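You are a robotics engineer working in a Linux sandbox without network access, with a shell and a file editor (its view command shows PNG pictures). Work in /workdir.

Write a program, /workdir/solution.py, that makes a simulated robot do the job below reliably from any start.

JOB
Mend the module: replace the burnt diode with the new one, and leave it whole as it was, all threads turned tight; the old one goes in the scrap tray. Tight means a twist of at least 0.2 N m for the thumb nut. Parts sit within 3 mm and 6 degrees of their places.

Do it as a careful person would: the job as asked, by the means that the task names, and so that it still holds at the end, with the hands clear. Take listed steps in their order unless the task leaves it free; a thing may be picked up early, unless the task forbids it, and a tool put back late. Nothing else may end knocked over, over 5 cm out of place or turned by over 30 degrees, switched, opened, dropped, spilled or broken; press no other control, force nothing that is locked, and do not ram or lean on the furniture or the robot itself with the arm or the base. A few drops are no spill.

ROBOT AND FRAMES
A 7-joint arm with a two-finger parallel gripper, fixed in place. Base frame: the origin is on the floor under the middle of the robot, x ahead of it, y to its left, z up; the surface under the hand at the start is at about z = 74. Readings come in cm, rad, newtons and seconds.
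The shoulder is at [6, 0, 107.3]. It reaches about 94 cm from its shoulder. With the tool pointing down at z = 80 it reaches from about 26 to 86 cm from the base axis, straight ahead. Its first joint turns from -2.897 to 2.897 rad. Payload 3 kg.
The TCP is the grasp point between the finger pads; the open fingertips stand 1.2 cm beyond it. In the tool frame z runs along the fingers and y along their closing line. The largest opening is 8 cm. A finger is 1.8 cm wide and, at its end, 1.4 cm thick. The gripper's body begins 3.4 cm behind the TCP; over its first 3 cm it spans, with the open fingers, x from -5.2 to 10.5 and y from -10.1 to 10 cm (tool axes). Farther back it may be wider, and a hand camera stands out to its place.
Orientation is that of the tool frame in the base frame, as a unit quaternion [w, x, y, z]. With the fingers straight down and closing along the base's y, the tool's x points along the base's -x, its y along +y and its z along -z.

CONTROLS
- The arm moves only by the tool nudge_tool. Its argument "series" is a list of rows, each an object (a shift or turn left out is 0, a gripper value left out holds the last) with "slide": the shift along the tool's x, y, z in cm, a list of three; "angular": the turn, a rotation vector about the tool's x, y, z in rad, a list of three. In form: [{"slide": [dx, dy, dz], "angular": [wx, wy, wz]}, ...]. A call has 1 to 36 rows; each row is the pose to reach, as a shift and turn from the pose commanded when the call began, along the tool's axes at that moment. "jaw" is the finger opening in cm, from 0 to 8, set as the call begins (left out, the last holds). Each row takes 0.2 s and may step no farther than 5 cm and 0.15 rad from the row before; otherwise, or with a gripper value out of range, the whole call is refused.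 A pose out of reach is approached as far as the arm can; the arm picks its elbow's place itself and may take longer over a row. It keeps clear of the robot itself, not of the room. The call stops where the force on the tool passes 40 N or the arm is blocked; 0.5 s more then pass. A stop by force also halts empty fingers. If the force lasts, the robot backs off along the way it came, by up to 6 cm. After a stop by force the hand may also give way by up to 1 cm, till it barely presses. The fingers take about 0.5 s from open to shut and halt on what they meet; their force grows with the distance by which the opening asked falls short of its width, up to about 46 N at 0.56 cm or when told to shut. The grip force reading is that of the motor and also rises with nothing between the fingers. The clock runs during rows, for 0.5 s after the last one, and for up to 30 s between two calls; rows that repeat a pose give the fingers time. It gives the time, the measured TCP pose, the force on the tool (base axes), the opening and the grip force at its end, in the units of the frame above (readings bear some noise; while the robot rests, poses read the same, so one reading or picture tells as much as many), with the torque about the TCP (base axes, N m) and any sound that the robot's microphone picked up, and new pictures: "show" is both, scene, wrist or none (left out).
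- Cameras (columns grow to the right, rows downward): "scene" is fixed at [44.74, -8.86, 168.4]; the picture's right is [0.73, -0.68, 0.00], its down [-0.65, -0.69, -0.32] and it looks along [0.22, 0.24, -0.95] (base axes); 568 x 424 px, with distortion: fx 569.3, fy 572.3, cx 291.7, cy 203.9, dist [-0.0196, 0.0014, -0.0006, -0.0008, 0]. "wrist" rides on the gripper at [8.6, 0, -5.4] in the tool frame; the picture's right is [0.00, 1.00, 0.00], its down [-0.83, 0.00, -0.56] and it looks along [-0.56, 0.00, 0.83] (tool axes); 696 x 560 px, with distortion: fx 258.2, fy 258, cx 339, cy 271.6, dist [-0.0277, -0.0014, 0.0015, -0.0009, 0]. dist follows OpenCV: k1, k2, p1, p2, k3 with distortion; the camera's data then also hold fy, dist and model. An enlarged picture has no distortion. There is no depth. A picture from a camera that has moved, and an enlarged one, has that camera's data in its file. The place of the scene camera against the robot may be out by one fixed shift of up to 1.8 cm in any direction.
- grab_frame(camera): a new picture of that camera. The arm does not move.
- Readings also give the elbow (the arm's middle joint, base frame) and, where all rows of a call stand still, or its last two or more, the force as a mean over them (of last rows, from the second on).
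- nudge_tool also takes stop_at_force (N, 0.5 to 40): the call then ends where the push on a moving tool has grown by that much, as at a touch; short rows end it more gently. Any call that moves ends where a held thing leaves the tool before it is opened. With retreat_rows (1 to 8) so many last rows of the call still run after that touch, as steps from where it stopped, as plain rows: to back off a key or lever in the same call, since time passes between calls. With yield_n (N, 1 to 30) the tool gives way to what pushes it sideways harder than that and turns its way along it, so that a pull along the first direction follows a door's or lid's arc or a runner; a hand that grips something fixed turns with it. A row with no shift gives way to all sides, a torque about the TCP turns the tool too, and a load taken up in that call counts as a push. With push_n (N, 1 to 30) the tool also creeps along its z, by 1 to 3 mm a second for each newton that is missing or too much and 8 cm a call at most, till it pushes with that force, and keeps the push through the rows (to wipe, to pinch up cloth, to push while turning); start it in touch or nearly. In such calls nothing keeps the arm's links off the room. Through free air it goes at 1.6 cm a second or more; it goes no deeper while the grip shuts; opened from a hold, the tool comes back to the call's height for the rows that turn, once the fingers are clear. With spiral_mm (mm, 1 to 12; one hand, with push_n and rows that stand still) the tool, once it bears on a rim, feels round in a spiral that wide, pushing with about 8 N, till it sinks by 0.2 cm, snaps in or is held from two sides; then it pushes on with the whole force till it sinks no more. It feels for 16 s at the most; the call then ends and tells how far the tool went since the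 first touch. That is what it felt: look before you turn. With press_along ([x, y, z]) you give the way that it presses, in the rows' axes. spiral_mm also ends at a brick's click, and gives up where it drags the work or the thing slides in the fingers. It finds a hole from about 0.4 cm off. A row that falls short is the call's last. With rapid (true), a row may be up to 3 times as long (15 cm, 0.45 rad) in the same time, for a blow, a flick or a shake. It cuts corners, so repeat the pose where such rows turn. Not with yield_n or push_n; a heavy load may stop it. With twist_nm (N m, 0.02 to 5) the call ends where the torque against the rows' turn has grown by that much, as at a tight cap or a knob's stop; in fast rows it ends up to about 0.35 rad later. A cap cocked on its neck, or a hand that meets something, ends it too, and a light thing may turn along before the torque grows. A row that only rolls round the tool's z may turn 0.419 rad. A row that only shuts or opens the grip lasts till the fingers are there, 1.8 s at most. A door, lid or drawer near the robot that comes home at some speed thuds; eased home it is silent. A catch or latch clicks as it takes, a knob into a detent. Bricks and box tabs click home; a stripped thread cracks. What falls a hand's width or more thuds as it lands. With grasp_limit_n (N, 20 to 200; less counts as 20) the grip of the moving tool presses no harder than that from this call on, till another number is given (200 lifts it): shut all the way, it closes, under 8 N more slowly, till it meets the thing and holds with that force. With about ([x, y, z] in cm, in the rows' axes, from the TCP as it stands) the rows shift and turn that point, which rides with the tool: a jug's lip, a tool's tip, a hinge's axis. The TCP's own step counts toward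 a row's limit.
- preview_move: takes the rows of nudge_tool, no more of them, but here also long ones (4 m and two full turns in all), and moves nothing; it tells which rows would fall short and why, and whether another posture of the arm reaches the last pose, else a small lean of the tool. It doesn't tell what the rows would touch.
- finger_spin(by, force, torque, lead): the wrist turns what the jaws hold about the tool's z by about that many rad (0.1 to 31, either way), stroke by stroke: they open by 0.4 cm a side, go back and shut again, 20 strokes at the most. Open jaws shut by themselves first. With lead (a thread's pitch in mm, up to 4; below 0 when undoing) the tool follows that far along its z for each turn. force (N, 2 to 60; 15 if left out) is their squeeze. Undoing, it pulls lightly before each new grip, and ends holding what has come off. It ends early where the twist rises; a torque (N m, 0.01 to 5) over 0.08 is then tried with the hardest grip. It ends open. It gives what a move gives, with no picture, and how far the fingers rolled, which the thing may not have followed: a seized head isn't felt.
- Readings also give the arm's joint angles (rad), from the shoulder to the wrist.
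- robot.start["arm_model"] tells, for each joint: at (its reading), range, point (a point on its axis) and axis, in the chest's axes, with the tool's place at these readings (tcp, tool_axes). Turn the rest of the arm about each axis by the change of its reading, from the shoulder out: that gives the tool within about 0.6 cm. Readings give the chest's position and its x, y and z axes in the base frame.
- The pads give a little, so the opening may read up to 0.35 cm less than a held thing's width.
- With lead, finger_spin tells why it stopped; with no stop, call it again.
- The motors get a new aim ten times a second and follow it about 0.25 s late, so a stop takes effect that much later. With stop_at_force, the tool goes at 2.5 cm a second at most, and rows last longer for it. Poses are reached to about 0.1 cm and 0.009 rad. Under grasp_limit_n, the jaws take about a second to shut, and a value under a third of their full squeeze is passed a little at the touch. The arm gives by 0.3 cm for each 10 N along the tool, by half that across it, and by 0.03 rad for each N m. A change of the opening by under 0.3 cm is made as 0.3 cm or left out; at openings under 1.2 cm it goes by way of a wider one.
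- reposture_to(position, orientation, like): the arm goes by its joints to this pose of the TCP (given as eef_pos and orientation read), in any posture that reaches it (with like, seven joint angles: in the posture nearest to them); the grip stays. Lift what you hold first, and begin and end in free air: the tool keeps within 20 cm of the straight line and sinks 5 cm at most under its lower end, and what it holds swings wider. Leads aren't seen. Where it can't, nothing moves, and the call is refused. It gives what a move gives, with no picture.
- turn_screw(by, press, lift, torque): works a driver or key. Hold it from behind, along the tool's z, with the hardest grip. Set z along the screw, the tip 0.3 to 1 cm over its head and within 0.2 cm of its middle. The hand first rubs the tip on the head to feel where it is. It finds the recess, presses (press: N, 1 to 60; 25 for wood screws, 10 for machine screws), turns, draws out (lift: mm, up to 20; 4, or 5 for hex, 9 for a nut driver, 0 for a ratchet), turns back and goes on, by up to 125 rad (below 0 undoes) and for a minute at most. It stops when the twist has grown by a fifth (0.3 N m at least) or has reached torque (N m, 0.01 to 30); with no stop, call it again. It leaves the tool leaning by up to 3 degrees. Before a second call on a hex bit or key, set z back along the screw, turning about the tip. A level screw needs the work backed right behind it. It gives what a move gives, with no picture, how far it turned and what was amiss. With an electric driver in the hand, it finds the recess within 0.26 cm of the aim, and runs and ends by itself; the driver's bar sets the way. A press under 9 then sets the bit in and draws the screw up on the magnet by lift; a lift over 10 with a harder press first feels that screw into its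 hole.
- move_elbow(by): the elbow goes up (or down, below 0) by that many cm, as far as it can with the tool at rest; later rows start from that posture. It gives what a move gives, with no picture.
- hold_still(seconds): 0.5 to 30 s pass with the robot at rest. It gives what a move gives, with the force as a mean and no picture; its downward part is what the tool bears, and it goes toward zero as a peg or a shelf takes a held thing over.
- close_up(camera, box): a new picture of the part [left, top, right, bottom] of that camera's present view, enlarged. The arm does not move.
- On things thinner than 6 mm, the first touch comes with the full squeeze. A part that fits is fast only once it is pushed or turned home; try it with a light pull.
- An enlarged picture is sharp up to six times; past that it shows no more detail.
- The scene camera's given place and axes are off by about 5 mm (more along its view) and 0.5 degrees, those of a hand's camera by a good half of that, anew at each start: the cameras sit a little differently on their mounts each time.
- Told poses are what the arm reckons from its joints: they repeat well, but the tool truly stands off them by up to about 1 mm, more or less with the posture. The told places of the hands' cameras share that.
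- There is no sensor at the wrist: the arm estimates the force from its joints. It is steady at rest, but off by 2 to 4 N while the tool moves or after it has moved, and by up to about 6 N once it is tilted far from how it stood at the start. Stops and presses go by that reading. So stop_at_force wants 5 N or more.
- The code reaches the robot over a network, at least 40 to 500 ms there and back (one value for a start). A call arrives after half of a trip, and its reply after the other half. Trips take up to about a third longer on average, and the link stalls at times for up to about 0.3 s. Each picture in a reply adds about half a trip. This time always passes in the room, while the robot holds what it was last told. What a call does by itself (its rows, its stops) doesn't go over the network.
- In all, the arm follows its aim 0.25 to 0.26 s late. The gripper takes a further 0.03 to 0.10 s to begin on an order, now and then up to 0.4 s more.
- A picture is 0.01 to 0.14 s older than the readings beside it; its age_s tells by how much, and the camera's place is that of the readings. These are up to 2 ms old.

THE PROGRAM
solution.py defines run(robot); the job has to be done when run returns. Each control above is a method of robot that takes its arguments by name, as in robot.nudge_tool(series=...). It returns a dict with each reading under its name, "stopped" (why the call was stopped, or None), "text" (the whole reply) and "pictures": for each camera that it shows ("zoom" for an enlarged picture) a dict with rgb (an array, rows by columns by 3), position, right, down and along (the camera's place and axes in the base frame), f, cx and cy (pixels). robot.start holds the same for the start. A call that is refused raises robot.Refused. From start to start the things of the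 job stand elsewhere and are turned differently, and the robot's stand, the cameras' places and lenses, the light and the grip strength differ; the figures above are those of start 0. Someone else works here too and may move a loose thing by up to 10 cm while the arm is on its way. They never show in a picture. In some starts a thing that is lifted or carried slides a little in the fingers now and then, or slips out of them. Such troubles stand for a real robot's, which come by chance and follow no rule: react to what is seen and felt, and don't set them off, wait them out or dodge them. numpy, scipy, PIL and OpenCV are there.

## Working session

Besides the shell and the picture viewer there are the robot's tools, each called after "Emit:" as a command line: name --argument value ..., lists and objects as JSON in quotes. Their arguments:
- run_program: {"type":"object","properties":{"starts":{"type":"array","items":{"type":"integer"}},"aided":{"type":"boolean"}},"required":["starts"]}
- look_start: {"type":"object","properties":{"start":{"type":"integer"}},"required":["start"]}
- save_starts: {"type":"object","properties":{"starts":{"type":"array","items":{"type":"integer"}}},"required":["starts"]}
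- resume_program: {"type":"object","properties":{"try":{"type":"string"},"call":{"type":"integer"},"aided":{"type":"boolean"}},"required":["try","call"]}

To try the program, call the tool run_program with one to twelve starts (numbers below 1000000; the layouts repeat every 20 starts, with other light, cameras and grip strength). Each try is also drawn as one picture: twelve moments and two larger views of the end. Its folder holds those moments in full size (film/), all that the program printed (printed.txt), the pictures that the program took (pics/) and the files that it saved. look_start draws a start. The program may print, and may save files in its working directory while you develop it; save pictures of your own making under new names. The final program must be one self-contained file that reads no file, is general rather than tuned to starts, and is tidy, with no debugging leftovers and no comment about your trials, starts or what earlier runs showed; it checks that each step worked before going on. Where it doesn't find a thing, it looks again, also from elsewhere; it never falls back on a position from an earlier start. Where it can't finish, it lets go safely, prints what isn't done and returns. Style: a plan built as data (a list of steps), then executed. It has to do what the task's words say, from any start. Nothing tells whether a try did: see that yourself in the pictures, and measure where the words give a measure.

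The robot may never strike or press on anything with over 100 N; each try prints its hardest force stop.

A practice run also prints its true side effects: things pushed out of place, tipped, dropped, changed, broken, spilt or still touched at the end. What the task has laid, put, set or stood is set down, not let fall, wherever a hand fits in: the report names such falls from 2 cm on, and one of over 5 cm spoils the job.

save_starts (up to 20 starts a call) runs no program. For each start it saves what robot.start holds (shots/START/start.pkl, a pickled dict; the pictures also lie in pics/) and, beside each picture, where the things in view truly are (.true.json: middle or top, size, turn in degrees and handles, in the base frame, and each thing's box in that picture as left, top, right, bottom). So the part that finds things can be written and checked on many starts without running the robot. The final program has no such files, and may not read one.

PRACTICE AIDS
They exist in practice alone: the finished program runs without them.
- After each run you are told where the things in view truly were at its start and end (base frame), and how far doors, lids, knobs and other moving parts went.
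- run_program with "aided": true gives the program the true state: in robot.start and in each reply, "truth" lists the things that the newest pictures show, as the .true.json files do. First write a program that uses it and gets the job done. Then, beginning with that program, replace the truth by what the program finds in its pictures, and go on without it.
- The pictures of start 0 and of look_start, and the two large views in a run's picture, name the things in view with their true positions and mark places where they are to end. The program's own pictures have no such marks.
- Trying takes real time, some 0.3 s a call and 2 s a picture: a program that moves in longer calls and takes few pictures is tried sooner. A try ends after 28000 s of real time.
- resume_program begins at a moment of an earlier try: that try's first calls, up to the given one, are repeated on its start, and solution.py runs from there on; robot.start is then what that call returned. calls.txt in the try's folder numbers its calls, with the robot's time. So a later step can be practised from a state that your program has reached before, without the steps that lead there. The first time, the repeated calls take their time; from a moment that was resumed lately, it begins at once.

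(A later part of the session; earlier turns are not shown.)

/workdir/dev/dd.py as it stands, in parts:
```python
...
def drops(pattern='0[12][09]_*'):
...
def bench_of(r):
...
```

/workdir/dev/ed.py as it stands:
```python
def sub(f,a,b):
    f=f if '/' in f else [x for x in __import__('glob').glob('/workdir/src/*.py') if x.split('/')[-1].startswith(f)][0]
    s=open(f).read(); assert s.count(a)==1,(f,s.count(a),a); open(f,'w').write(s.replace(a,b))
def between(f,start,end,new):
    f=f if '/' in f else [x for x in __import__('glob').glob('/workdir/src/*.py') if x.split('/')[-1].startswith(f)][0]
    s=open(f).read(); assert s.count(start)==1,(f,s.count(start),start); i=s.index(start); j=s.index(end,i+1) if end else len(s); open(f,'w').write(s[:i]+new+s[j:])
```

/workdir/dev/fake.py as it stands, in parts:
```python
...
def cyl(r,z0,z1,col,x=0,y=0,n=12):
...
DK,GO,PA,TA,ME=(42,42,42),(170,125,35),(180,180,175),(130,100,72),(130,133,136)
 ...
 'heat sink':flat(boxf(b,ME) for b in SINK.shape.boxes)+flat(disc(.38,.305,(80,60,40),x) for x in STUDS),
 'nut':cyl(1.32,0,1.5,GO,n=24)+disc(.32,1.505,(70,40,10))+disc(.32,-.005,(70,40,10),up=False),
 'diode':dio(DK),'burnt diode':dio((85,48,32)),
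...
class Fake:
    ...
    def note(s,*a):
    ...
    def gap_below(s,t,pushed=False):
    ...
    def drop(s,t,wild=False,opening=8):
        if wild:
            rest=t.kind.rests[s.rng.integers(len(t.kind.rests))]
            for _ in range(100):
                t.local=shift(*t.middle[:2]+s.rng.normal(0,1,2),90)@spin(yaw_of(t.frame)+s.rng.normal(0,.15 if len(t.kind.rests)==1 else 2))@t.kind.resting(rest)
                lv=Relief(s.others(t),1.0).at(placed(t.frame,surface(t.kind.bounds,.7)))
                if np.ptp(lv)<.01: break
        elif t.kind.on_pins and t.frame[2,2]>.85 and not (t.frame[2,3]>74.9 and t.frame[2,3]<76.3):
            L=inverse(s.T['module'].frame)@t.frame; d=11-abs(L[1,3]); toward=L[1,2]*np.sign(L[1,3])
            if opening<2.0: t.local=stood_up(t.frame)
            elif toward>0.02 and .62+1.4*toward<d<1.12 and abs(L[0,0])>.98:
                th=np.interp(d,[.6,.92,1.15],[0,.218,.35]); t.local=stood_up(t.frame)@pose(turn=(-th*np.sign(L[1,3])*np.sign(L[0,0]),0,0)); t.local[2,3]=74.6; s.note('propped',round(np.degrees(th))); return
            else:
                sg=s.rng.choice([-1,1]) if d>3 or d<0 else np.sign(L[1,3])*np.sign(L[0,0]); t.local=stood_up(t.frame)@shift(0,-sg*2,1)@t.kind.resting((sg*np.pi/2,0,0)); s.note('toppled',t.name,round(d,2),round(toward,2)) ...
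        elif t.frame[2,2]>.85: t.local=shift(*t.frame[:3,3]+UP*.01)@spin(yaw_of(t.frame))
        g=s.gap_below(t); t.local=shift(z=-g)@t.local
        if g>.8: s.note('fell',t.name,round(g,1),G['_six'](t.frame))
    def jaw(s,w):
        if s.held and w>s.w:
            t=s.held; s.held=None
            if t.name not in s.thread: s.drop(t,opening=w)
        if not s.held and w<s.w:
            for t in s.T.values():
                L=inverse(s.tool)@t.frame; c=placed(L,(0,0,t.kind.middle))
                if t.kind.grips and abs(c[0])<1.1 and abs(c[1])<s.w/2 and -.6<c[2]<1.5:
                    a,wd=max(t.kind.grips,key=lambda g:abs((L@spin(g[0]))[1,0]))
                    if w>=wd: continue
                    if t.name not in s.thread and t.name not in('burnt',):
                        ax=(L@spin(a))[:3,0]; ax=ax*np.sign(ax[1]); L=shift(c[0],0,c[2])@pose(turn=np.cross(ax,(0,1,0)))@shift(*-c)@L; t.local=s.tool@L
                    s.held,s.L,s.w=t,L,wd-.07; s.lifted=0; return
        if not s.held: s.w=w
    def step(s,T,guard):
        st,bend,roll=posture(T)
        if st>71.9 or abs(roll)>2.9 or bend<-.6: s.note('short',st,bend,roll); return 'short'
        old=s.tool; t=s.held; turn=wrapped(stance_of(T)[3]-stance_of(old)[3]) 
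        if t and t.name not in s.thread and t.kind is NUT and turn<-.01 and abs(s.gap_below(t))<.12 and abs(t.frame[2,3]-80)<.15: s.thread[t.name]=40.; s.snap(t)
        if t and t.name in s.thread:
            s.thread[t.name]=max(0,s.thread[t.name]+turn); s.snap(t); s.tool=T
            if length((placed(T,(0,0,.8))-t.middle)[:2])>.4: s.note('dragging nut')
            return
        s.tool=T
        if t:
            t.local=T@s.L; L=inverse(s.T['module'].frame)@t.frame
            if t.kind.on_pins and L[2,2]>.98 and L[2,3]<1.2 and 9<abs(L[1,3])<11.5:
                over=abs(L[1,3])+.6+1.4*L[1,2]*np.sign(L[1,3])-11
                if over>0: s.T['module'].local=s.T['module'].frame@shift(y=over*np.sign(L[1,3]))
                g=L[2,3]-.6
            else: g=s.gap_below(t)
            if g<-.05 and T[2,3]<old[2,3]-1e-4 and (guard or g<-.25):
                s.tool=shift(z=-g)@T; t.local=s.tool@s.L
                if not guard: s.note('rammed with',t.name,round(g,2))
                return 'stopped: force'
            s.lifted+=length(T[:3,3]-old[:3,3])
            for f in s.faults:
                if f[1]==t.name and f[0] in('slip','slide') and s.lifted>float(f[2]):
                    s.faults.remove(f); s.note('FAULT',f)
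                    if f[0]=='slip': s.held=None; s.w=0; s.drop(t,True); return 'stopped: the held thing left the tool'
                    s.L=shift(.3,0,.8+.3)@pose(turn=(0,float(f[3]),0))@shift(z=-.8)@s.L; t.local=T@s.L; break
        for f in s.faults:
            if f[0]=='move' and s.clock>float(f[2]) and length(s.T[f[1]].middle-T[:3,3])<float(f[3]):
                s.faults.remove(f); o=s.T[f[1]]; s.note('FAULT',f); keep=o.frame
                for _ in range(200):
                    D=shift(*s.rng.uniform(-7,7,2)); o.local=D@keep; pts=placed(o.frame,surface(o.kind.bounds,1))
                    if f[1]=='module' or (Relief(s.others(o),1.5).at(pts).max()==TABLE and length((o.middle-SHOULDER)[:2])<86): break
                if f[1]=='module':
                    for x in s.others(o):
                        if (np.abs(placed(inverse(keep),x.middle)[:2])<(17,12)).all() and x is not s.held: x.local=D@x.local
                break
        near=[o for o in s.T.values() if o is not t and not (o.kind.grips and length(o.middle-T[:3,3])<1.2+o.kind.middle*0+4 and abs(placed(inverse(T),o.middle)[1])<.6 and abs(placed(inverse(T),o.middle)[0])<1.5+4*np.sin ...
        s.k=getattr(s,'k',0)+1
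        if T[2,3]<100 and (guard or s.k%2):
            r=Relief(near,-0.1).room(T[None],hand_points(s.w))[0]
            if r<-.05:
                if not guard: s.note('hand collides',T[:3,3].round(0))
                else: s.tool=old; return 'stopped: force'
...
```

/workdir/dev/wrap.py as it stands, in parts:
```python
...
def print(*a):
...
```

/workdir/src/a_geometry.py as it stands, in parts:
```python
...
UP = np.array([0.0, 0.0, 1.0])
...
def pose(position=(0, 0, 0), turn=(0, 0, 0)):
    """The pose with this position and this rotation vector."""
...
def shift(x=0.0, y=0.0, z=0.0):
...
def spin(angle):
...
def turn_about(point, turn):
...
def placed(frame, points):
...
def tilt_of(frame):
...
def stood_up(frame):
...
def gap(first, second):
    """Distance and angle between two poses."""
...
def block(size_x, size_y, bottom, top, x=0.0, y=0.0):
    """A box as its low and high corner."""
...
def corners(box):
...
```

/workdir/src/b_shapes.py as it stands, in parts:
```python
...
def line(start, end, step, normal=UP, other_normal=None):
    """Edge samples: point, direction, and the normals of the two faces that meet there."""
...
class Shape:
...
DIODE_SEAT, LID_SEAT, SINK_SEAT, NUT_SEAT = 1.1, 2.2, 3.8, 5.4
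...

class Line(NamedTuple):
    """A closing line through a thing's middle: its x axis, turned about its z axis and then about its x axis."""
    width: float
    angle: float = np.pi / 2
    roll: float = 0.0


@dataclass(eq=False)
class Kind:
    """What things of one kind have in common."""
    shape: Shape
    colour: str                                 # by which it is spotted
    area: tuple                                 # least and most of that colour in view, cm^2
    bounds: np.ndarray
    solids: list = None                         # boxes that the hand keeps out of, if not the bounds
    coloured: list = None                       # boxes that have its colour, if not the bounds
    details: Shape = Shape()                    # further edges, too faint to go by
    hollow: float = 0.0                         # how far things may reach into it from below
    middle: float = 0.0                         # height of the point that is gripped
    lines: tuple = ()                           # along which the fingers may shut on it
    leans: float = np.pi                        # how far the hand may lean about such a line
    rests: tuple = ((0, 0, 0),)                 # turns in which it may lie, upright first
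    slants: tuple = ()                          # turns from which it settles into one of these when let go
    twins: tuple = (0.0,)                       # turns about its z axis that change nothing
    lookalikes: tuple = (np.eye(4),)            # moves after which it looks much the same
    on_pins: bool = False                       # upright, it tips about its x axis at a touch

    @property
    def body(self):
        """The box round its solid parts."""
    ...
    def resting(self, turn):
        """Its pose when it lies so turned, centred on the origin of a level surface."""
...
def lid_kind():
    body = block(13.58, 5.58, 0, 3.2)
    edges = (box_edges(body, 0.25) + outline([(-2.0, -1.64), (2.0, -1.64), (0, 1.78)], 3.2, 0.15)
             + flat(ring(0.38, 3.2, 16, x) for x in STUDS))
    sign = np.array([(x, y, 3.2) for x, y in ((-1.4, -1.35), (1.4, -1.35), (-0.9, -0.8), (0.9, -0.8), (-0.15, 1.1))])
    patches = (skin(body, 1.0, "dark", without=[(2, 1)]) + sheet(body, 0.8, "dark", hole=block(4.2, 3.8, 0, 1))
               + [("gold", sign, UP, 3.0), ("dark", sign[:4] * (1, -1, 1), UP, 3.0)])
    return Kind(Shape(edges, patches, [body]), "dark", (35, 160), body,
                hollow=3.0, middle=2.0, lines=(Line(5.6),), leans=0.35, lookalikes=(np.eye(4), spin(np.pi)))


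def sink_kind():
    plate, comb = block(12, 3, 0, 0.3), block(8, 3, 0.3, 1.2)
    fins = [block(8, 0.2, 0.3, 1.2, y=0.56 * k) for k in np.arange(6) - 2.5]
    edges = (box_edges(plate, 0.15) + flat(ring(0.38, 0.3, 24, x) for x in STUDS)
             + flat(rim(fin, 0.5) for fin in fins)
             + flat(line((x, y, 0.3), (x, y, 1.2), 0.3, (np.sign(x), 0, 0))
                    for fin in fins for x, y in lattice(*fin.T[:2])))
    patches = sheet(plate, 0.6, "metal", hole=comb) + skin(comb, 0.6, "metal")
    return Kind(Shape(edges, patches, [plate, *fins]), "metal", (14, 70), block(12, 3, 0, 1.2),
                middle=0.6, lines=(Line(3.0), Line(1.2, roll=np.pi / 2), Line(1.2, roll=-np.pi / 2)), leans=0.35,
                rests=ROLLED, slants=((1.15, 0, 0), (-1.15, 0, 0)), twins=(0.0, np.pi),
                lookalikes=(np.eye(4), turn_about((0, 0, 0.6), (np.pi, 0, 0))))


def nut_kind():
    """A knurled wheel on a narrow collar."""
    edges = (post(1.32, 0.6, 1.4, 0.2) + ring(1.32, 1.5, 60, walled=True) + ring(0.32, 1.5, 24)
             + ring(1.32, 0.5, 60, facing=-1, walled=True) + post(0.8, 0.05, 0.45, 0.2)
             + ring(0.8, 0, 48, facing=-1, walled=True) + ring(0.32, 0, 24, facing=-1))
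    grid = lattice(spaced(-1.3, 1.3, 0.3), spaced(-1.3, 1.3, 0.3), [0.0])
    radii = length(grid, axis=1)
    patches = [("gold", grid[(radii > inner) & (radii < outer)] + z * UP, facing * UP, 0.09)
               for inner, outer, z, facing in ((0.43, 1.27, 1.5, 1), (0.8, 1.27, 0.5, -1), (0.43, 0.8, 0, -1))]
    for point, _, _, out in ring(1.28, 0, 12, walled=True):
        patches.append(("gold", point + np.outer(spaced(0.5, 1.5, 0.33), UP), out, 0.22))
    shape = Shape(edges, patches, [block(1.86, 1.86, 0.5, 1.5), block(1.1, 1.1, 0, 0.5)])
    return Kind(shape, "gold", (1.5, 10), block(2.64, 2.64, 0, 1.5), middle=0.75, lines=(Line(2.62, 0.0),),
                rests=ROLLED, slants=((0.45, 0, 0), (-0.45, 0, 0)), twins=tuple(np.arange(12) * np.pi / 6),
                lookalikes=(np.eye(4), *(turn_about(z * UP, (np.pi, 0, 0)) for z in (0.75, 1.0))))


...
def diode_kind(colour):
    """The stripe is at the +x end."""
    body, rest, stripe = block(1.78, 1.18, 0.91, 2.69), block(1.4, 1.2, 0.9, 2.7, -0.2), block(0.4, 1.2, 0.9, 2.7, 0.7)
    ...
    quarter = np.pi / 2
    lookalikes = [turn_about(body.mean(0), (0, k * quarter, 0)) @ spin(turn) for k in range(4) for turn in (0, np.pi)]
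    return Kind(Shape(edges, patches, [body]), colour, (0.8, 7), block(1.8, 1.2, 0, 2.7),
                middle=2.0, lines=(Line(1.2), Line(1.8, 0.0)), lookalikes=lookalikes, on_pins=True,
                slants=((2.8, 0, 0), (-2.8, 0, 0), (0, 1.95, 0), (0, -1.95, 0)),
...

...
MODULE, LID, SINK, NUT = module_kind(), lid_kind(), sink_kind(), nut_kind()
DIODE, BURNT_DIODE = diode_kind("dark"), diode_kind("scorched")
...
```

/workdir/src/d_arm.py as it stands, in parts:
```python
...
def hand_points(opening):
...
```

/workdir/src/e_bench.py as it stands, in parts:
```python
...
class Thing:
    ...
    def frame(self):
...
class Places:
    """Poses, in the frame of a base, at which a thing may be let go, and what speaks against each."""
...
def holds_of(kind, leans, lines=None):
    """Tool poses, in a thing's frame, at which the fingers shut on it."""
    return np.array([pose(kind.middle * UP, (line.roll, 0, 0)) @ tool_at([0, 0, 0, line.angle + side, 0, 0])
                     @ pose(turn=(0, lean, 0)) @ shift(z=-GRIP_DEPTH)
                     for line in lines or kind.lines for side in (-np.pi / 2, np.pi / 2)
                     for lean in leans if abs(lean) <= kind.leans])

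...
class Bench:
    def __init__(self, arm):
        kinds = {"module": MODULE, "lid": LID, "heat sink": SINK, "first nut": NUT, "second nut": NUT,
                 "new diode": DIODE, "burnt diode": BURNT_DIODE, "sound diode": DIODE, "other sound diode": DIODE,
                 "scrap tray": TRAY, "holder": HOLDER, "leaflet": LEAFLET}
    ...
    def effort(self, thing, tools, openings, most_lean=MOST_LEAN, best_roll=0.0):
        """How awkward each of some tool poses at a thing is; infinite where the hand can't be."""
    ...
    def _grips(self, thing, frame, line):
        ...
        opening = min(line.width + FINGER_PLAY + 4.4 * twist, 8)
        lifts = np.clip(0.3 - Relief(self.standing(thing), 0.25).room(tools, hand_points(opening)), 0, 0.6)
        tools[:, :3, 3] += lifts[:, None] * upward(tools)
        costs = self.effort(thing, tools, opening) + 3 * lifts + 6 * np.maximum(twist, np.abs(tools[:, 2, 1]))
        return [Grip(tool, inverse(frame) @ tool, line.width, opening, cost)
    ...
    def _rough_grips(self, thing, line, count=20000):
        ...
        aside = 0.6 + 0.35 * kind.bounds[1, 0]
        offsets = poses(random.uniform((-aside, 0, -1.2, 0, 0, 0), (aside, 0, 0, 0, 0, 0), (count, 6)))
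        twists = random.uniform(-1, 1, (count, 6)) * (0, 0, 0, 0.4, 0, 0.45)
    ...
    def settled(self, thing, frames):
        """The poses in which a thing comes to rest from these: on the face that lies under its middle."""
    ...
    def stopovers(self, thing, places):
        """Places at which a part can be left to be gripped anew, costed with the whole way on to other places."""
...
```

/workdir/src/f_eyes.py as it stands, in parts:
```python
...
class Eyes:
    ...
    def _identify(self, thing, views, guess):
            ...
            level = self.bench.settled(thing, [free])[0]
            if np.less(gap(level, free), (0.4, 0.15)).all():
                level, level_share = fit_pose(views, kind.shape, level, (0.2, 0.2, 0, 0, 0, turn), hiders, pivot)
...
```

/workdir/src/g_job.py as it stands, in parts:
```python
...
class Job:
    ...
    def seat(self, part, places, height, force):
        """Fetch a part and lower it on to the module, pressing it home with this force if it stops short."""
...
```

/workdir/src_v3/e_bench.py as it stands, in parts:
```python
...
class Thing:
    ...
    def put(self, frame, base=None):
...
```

```bash
cd /workdir/dev && python - <<'E'
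from ed import *
F='/workdir/dev/fake.py'
sub('f_','(0.4, 0.15)).all()','(0.8, 0.35)).all()')
sub(F,"cyl(1.32,0,1.5,GO,n=24)+","cyl(1.32,.5,1.5,GO,n=24)+cyl(.8,0,.5,(150,110,30),n=24)+")
between(F,"        elif t.kind.on_pins and t.frame[2,2]>.85","        g=s.gap_below(t); t.local=shift(z=-g)@t.local\n        if g>.8","""        elif t.kind.on_pins and t.frame[2,2]>.85 and not (t.frame[2,3]>74.9 and t.frame[2,3]<76.3):
            if opening<2.0: t.local=stood_up(t.frame)
            else:
                sg=s.rng.choice([-1,1]); t.local=stood_up(t.frame)@shift(0,-sg*2,1)@t.kind.resting((sg*np.pi/2,0,0)); s.note('toppled',t.name); t.local=shift(z=-s.gap_below(t))@t.local; return
        else:
            class B: standing=lambda *a:[]
            T=Bench.settled(B(),t,[t.frame])[0]; a=gap(T,t.frame)[1]; T[2,3]+=t.frame[2,3]-T[2,3] if a<.02 else placed(t.frame,corners(t.kind.bounds))[:,2].min()-74; t.local=T
            if a>.1: s.note('settled',t.name,round(a,2),'tilt',round(tilt_of(T),2))
""")
sub(F,"""            rest=t.kind.rests[s.rng.integers(len(t.kind.rests))]""","""            rest=t.kind.rests[s.rng.integers(len(t.kind.rests)) if wild is True else int(wild)]""")
sub(F,"s.drop(t,True)","s.drop(t,f[3] if len(f)>3 else True)")
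between(F,"                if t.kind.grips and abs(c[0])<1.1","                    s.held,s.L,s.w","""                if t.kind.lines and abs(c[0])<1.1+.4*t.kind.bounds[1,0] and abs(c[1])<s.w/2 and -.6<c[2]<2:
                    axs=[((L@pose(turn=(l.roll,0,0))@spin(l.angle+u))[:3,0],l.width) for l in t.kind.lines for u in (np.arange(0,3.14,.01) if t.kind is NUT else [0])]
                    ax,wd=max(axs,key=lambda g:abs(g[0][1]))
                    if w>=wd: continue
                    if t.name not in s.thread and t.name not in('burnt',):
                        ax=ax*np.sign(ax[1]); L=shift(c[0],0,c[2])@pose(turn=np.cross(ax,(0,1,0)))@shift(*-c)@L; t.local=s.tool@L
""")
between(F,"            if t.kind.on_pins and L[2,2]>.98 and L[2,3]<1.2","            if g<-.05 and","            g=s.gap_below(t)\n")
sub(F,"o.kind.grips and","o.kind.lines and")
sub(F,"abs(roll)>2.9","(abs(roll)>2.9 and st>66)")
E
export OMP_NUM_THREADS=1 OPENBLAS_NUM_THREADS=1; (timeout 560 python fake.py 1 slip:new:5:1 slip:nut0:5:3 2>&1 | tail -12 | cut -c1-900) & (timeout 560 python fake.py 2 "slip:heat sink:8:1" slip:burnt:12 2>&1 | tail -12| cut -c1-900); wait
```

```text
291s take off the heat sink:   trouble: it slipped out of the fingers
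373s put the burnt diode in the s:   trouble: it slipped out of the fingers
391s put the burnt diode in the s:   trouble: the fingers can't get at the burnt diode
395s put the burnt diode in the s:   trouble: the fingers can't get at the burnt diode
398s put the burnt diode in the s:   trouble: the fingers can't get at the burnt diode
402s put the burnt diode in the s:   trouble: the fingers can't get at the burnt diode
406s put the burnt diode in the s:   trouble: the fingers can't get at the burnt diode
409s put the burnt diode in the s: Not done: put the burnt diode in the scrap tray; plug in the new diode; put the heat sink back; put the lid back; screw the second thumb nut on tight; screw the first thumb nut on tight
412s put the burnt diode in the s: END cpu 44s
seed 2 [('lid', np.float64(27.7), np.float64(1.57)), ('heat sink', np.float64(36.94), np.float64(0.0)), ('new', np.float64(22.61), np.float64(2.86)), {}, 'burnt'] ["290s FAULT ['slip', 'heat sink', '8', '1']", '290s fell heat sink 15.4 [42.77 47.48 76.1  88.6  18.59 18.59]', '331s settled heat sink 1.15 tilt 0.0', "372s FAULT ['slip', 'burnt', '12']", '372s fell burnt 15.4 [41.55 47.66 75.2  49.27 93.89 93.89]']
130s take off the first thumb nut:   trouble: it slipped out of the fingers
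400s plug in the new diode:   trouble: it slipped out of the fingers
641s plug in the new diode:   trouble: no grip on the new diode suits its place
850s plug in the new diode:   trouble: no grip on the new diode suits its place
1059s plug in the new diode:   trouble: no grip on the new diode suits its place
1269s plug in the new diode:   trouble: no grip on the new diode suits its place
1476s plug in the new diode:   trouble: no grip on the new diode suits its place
1480s plug in the new diode: Not done: plug in the new diode; put the heat sink back; put the lid back; screw the second thumb nut on tight; screw the first thumb nut on tight
1483s plug in the new diode: END cpu 355s
seed 1 [('lid', np.float64(24.48), np.float64(1.57)), ('heat sink', np.float64(33.68), np.float64(1.57)), ('new', np.float64(6.95), np.float64(3.14)), {}] ["129s FAULT ['slip', 'nut0', '5', '3']", '129s fell nut0 15.4 [ 22.87  63.23  76.1  159.21  83.98   0.  ]', '365s toppled burnt', "399s FAULT ['slip', 'new', '5', '1']", '399s fell new 16.0 [  4.8   61.05  74.6    5.4  124.74 124.74]', '441s settled new 0.34 tilt 3.14']
```

```bash
cd /workdir/dev && sed -n '/FAULT.*new/,/no grip/p' fk/1/log.txt | grep -E "put|!!!!|trouble" | grep -v "module\|check_in_hand" | cut -c1-170 | head -24; grep -E "put" fk/2/log.txt | tail -3 | cut -c1-170; cat > q2.py <<'E'
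from dd import *
r=drops('020_2*')[-1]; b,t=bench_of(r); M=b.module.frame
for n in ('lid','heat sink','first nut','second nut','burnt diode','sound diode','other sound diode'): b[n].known=False
t.seat=shift(0,0,DIODE_SEAT); P=Places(b.module,t.seat[None],most_lean=.25)
t.put(M@shift(-11,-5,.6)@DIODE.resting(DIODE.rests[1]))
t0=time.time(); S=b.stopovers(t,P); print(time.time()-t0,len(S.local),len(hand_points(3)))
up=np.round(S.local[:,2,:3],2)
for u in np.unique(up,axis=0): print(u,S.costs[(up==u).all(1)].min())
for rest in DIODE.rests+DIODE.slants:
    H=[(k,l,h) for k,line in enumerate(DIODE.lines) for l in range(-180,180,5) for h in holds_of(DIODE,[np.radians(l)],[line])[:1]]
    fr=np.array([M@shift(-11,-5,.6+dz)@spin(a)@DIODE.resting(rest) for dz in (0.3,) for a in NUT.twins])
    c=b.effort(t,fr[:,None]@np.array([h for _,_,h in H]),3.1).min(0)
    print(np.round(rest,2),[[ (min(x),max(x)) for x in [[l for (k,l,_),cc in zip(H,c) if k==kk and np.isfinite(cc)]] if x] for kk in (0,1)])
E
python q2.py
```

```text
[ 398.8 #166] !!!! FAULT ['slip', 'new', '5', '1']
[ 398.8 #166] !!!! fell new 16.0 [  4.8   61.05  74.6    5.4  124.74 124.74]
[ 400.2 #166] >>>>   trouble: it slipped out of the fingers
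[ 400.2 #166]   put new diode lose<recover<attempt  [  4.76  62.82  76.61  -0.     0.   -67.65] err [ 3.86 -0.48  2.61] yaw 3.4 tilt 0
[ 417.4 #176]   put new diode note<_identify<find  [  4.8   61.05  74.6    5.41 124.74 124.74] err [-0. -0.  0.] yaw -0.0 tilt 90
[ 424.4 #180]   put new diode check<pick<bring  [  4.8   61.04  74.6    5.36 124.76 124.76] err [ 0. -0.  0.] yaw 0.0 tilt 90
[ 430.0 #183]   put new diode seize<pick<bring hand [  4.8   61.04  74.6    5.36 124.76 124.76] err [ 0. -0.  0.] yaw 0.0 tilt 90
[ 441.0 #188]   put new diode leave<set_down<bring  [  25.22   57.95   77.3    71.85 -165.04   -0.  ] err [-0.16  0.15 -3.32] yaw 0.0 tilt 160
[ 441.0 #189] !!!! settled new 0.34 tilt 3.14
[ 461.0 #198]   put new diode note<_identify<find  [ 25.2   57.95  77.3  -71.94 165.     0.  ] err [ 0. -0.  0.] yaw 0.1 tilt 180
[ 466.8 #202]   put new diode check<pick<bring  [ 25.2   57.95  77.3  -72.01 164.97   0.  ] err [-0. -0.  0.] yaw 0.1 tilt 180
[ 472.4 #205]   put new diode seize<pick<bring hand [ 25.2   57.95  77.3  -72.01 164.97   0.  ] err [-0.   -0.01  0.  ] yaw 0.1 tilt 180
[ 481.2 #210]   put new diode leave<set_down<bring  [  27.41   55.9    77.3    71.86 -165.03   -0.  ] err [-0.   -0.01 -3.3 ] yaw 0.0 tilt 180
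[ 492.4 #216]   put new diode check<pick<bring  [  27.35   55.85   77.3    71.99 -164.98   -0.  ] err [-0.01 -0.01  0.  ] yaw 0.1 tilt 180
[ 498.2 #219]   put new diode seize<pick<bring hand [ 27.35  55.85  77.3  -71.99 164.98   0.  ] err [-0.01 -0.01  0.  ] yaw 0.1 tilt 180
[ 507.0 #224]   put new diode leave<set_down<bring  [  28.51   54.88   77.3    71.85 -165.04   -0.  ] err [-0.01 -0.01 -3.3 ] yaw 0.0 tilt 180
[ 518.2 #230]   put new diode check<pick<bring  [  28.45   54.82   77.3    71.87 -165.03   -0.  ] err [-0.01 -0.01  0.  ] yaw 0.0 tilt 180
[ 524.0 #233]   put new diode seize<pick<bring hand [ 28.45  54.82  77.3  -71.87 165.03   0.  ] err [-0.01 -0.01  0.  ] yaw 0.0 tilt 180
[ 532.6 #238]   put new diode leave<set_down<bring  [  28.51   54.88   77.3    71.86 -165.04   -0.  ] err [-0.   -0.01 -3.3 ] yaw 0.0 tilt 180
[ 543.8 #244]   put new diode check<pick<bring  [  28.44   54.82   77.3    72.09 -164.94   -0.  ] err [-0. -0.  0.] yaw 0.1 tilt 180
[ 550.8 #248]   put new diode seize<pick<bring hand [  28.45   54.82   77.3    72.09 -164.94   -0.  ] err [-0. -0.  0.] yaw 0.1 tilt 180
[ 559.4 #253]   put new diode leave<set_down<bring  [  28.51   54.88   77.3    71.87 -165.03   -0.  ] err [-0.01 -0.01 -3.3 ] yaw 0.0 tilt 180
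[ 570.6 #259]   put new diode check<pick<bring  [  28.46   54.82   77.3    71.88 -165.02   -0.  ] err [-0.01 -0.01  0.  ] yaw 0.0 tilt 180
[ 576.4 #262]   put new diode seize<pick<bring hand [  28.46   54.82   77.3    71.88 -165.02   -0.  ] err [-0.   -0.01  0.  ] yaw 0.0 tilt 180
[ 372.6 #149]   put burnt diode lose<recover<attempt  [ 39.42  52.17  81.3   -0.    -0.   120.31] err [ 4.59 -5.17  6.2 ] yaw -10.7 tilt 0
[ 391.2 #159]   put burnt diode note<_identify<find  [41.55 47.66 75.2  49.28 93.88 93.88] err [-0. -0.  0.] yaw -0.0 tilt 90
[ 409.2 #169] >>>> Not done: put the burnt diode in the scrap tray; plug in the new diode; put the heat sink back; put the lid back; screw the second thumb nut on tight; Traceback (most recent call last):
  File "/workdir/dev/q2.py", line 2, in <module>
    r=drops('020_2*')[-1]; b,t=bench_of(r); M=b.module.frame
      ~~~~~~~~~~~~~~~^^^^
IndexError: list index out of range
```

```bash
cd /workdir/dev && sed -i "s/020_2\*/020_start2/" q2.py && python q2.py; grep -E "put " fk/2/log.txt | grep -E "leave|module" | tail -7 | cut -c1-120; grep -E "note<" fk/2/log.txt | tail -2 | cut -c1-120
```

```text
[ 247.4 #87]   put module inspect<pick<put_aside  [ 36.6  55.3  74.    0.    0.  -49.1] err [0. 0. 0.] yaw -0.1 tilt 0
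[ 265.4 #95]   put lid leave<set_down<put_aside  [  62.95   47.03   74.     -0.     -0.   -139.1 ] err [ 0. -0. -3.] yaw
[ 272.8 #99]   put module inspect<inspect_twice<sits_right  [ 36.6  55.3  74.    0.    0.  -49.1] err [ 0. -0.  0.] yaw 
[ 280.4 #103]   put module inspect<pick<put_aside  [ 36.6  55.3  74.    0.    0.  -49.1] err [-0.  0.  0.] yaw -0.1 tilt
[ 331.0 #128]   put heat sink leave<set_down<put_aside  [ 52.66  22.25  74.    -0.     0.   -49.1 ] err [-0.    0.01 -4.
[ 353.2 #140]   put module inspect<inspect_twice<read_diodes  [ 36.6   55.3   74.     0.     0.   -49.09] err [ 0. -0.  
[ 360.8 #144]   put module inspect<pick<bring  [ 36.6   55.3   74.     0.     0.   -49.09] err [0. 0. 0.] yaw -0.1 tilt 
[ 349.2 #138]   put heat sink note<_identify<find  [ 52.66  22.25  74.    -0.     0.   -49.22] err [-0. -0.  0.] yaw -0.
[ 391.2 #159]   put burnt diode note<_identify<find  [41.55 47.66 75.2  49.28 93.88 93.88] err [-0. -0.  0.] yaw -0.0 tiTraceback (most recent call last):
  File "/workdir/dev/q2.py", line 6, in <module>
    t0=time.time(); S=b.stopovers(t,P); print(time.time()-t0,len(S.local),len(hand_points(3)))
                      ~~~~~~~~~~~^^^^^
  File "src", line 1367, in stopovers
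  File "src", line 1346, in parking
  File "src", line 1329, in free_spots
    return _wrapreduction(a, np.maximum, 'max', axis, None, out,
                          keepdims=keepdims, initial=initial, where=where)
    return ufunc.reduce(obj, axis, dtype, out, **passkwargs)
           ~~~~~~~~~~~~^^^^^^^^^^^^^^^^^^^^^^^^^^^^^^^^^^^^^
ValueError: zero-size array to reduction operation maximum which has no identity
```

```bash
cd /workdir/dev && python - <<'E'
from ed import *
between('b_','class Line(','@dataclass(eq=False)\nclass Kind','''class Line(NamedTuple):
    """A way to shut the fingers on a thing: along its x axis, turned about its z and then about its x axis."""
    width: float
    height: float                               # of the point on its z axis that the line runs through
    angle: float = np.pi / 2
    roll: float = 0.0
    leans: float = np.pi                        # how far the hand may lean about the line
    slack: float = 0.6                          # how far the fingers may stay back


''')
sub('b_','''    leans: float = np.pi                        # how far the hand may lean about such a line
''','')
sub('b_','lines=(Line(5.6),), leans=0.35,','lines=(Line(5.6, 2.0, leans=0.35),),')
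sub('b_','''    return Kind(Shape(edges, patches, [plate, *fins]), "metal", (14, 70), block(12, 3, 0, 1.2),
                middle=0.6, lines=(Line(3.0), Line(1.2, roll=np.pi / 2), Line(1.2, roll=-np.pi / 2)), leans=0.35,
''','''    lines = [Line(width, 0.6, roll=roll, leans=0.35) for width, roll in ((3.0, 0), (1.2, np.pi / 2), (1.2, -np.pi / 2))]
    return Kind(Shape(edges, patches, [plate, *fins]), "metal", (14, 70), block(12, 3, 0, 1.2), middle=0.6, lines=lines,
''')
sub('b_','Line(2.62, 0.0)','Line(2.62, 0.75, 0.0)')
sub('b_','lines=(Line(1.2), Line(1.8, 0.0)),','lines=lines,')
sub('b_','''    lookalikes = [turn_about(body''','''    lines = [Line(1.2, 2.0), Line(1.8, 2.0, 0.0), *(Line(2.7, 1.35, roll=roll, leans=0.1, slack=0.15)
                                                    for roll in (quarter, -quarter))]
    lookalikes = [turn_about(body''')
sub('e_','pose(kind.middle * UP, (line.roll, 0, 0))','pose(line.height * UP, (line.roll, 0, 0))')
sub('e_','abs(lean) <= kind.leans','abs(lean) <= line.leans')
sub('e_','hand_points(opening)), 0, 0.6)','hand_points(opening)), 0, line.slack)')
sub('e_','(-aside, 0, -1.2, 0, 0, 0)','(-aside, 0, -2 * line.slack, 0, 0, 0)')
sub('e_','''costs = self.effort(thing, tools, opening) + 3 * lifts''','''costs = self.effort(thing, tools, opening) + 3 * lifts + 0.3 / line.slack''')
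E
sed -i 's/^t.seat=/b.overviews=views(r,"wide"); t.seat=/' q2.py; sed -i 's/enumerate(DIODE.lines)/enumerate(DIODE.lines[:2])/' q2.py; python q2.py
```

```text
2.11673641204834 840 1258
[-1.  0.  0.] 10.472352989688481
[-0.93  0.   -0.37] 11.172352989688482
[ 0. -1.  0.] 27.561476856598425
[ 0.   -0.33 -0.94] 20.16169815971331
[ 0.  0. -1.] 19.46169815971331
[0. 0. 1.] 23.16424463189329
[ 0.    0.33 -0.94] 20.16169815971331
[0. 1. 0.] 27.56147685659842
[ 0.93  0.   -0.37] 11.172352989688482
[1. 0. 0.] 10.472352989688481
[0 0 0] [[(-40, 55)], [(-40, 55)]]
[1.57 0.   0.  ] [[], [(-120, -60)]]
[-1.57  0.    0.  ] [[], [(60, 120)]]
[3.14 0.   0.  ] [[(-180, 175)], [(-180, 175)]]
[0.   1.57 0.  ] [[(-125, -45)], []]
[ 0.   -1.57  0.  ] [[(55, 135)], []]
[2.8 0.  0. ] [[], [(-180, 175)]]
[-2.8  0.   0. ] [[], [(-180, 175)]]
[0.   1.95 0.  ] [[(-150, -65)], []]
[ 0.   -1.95  0.  ] [[(75, 160)], []]
```

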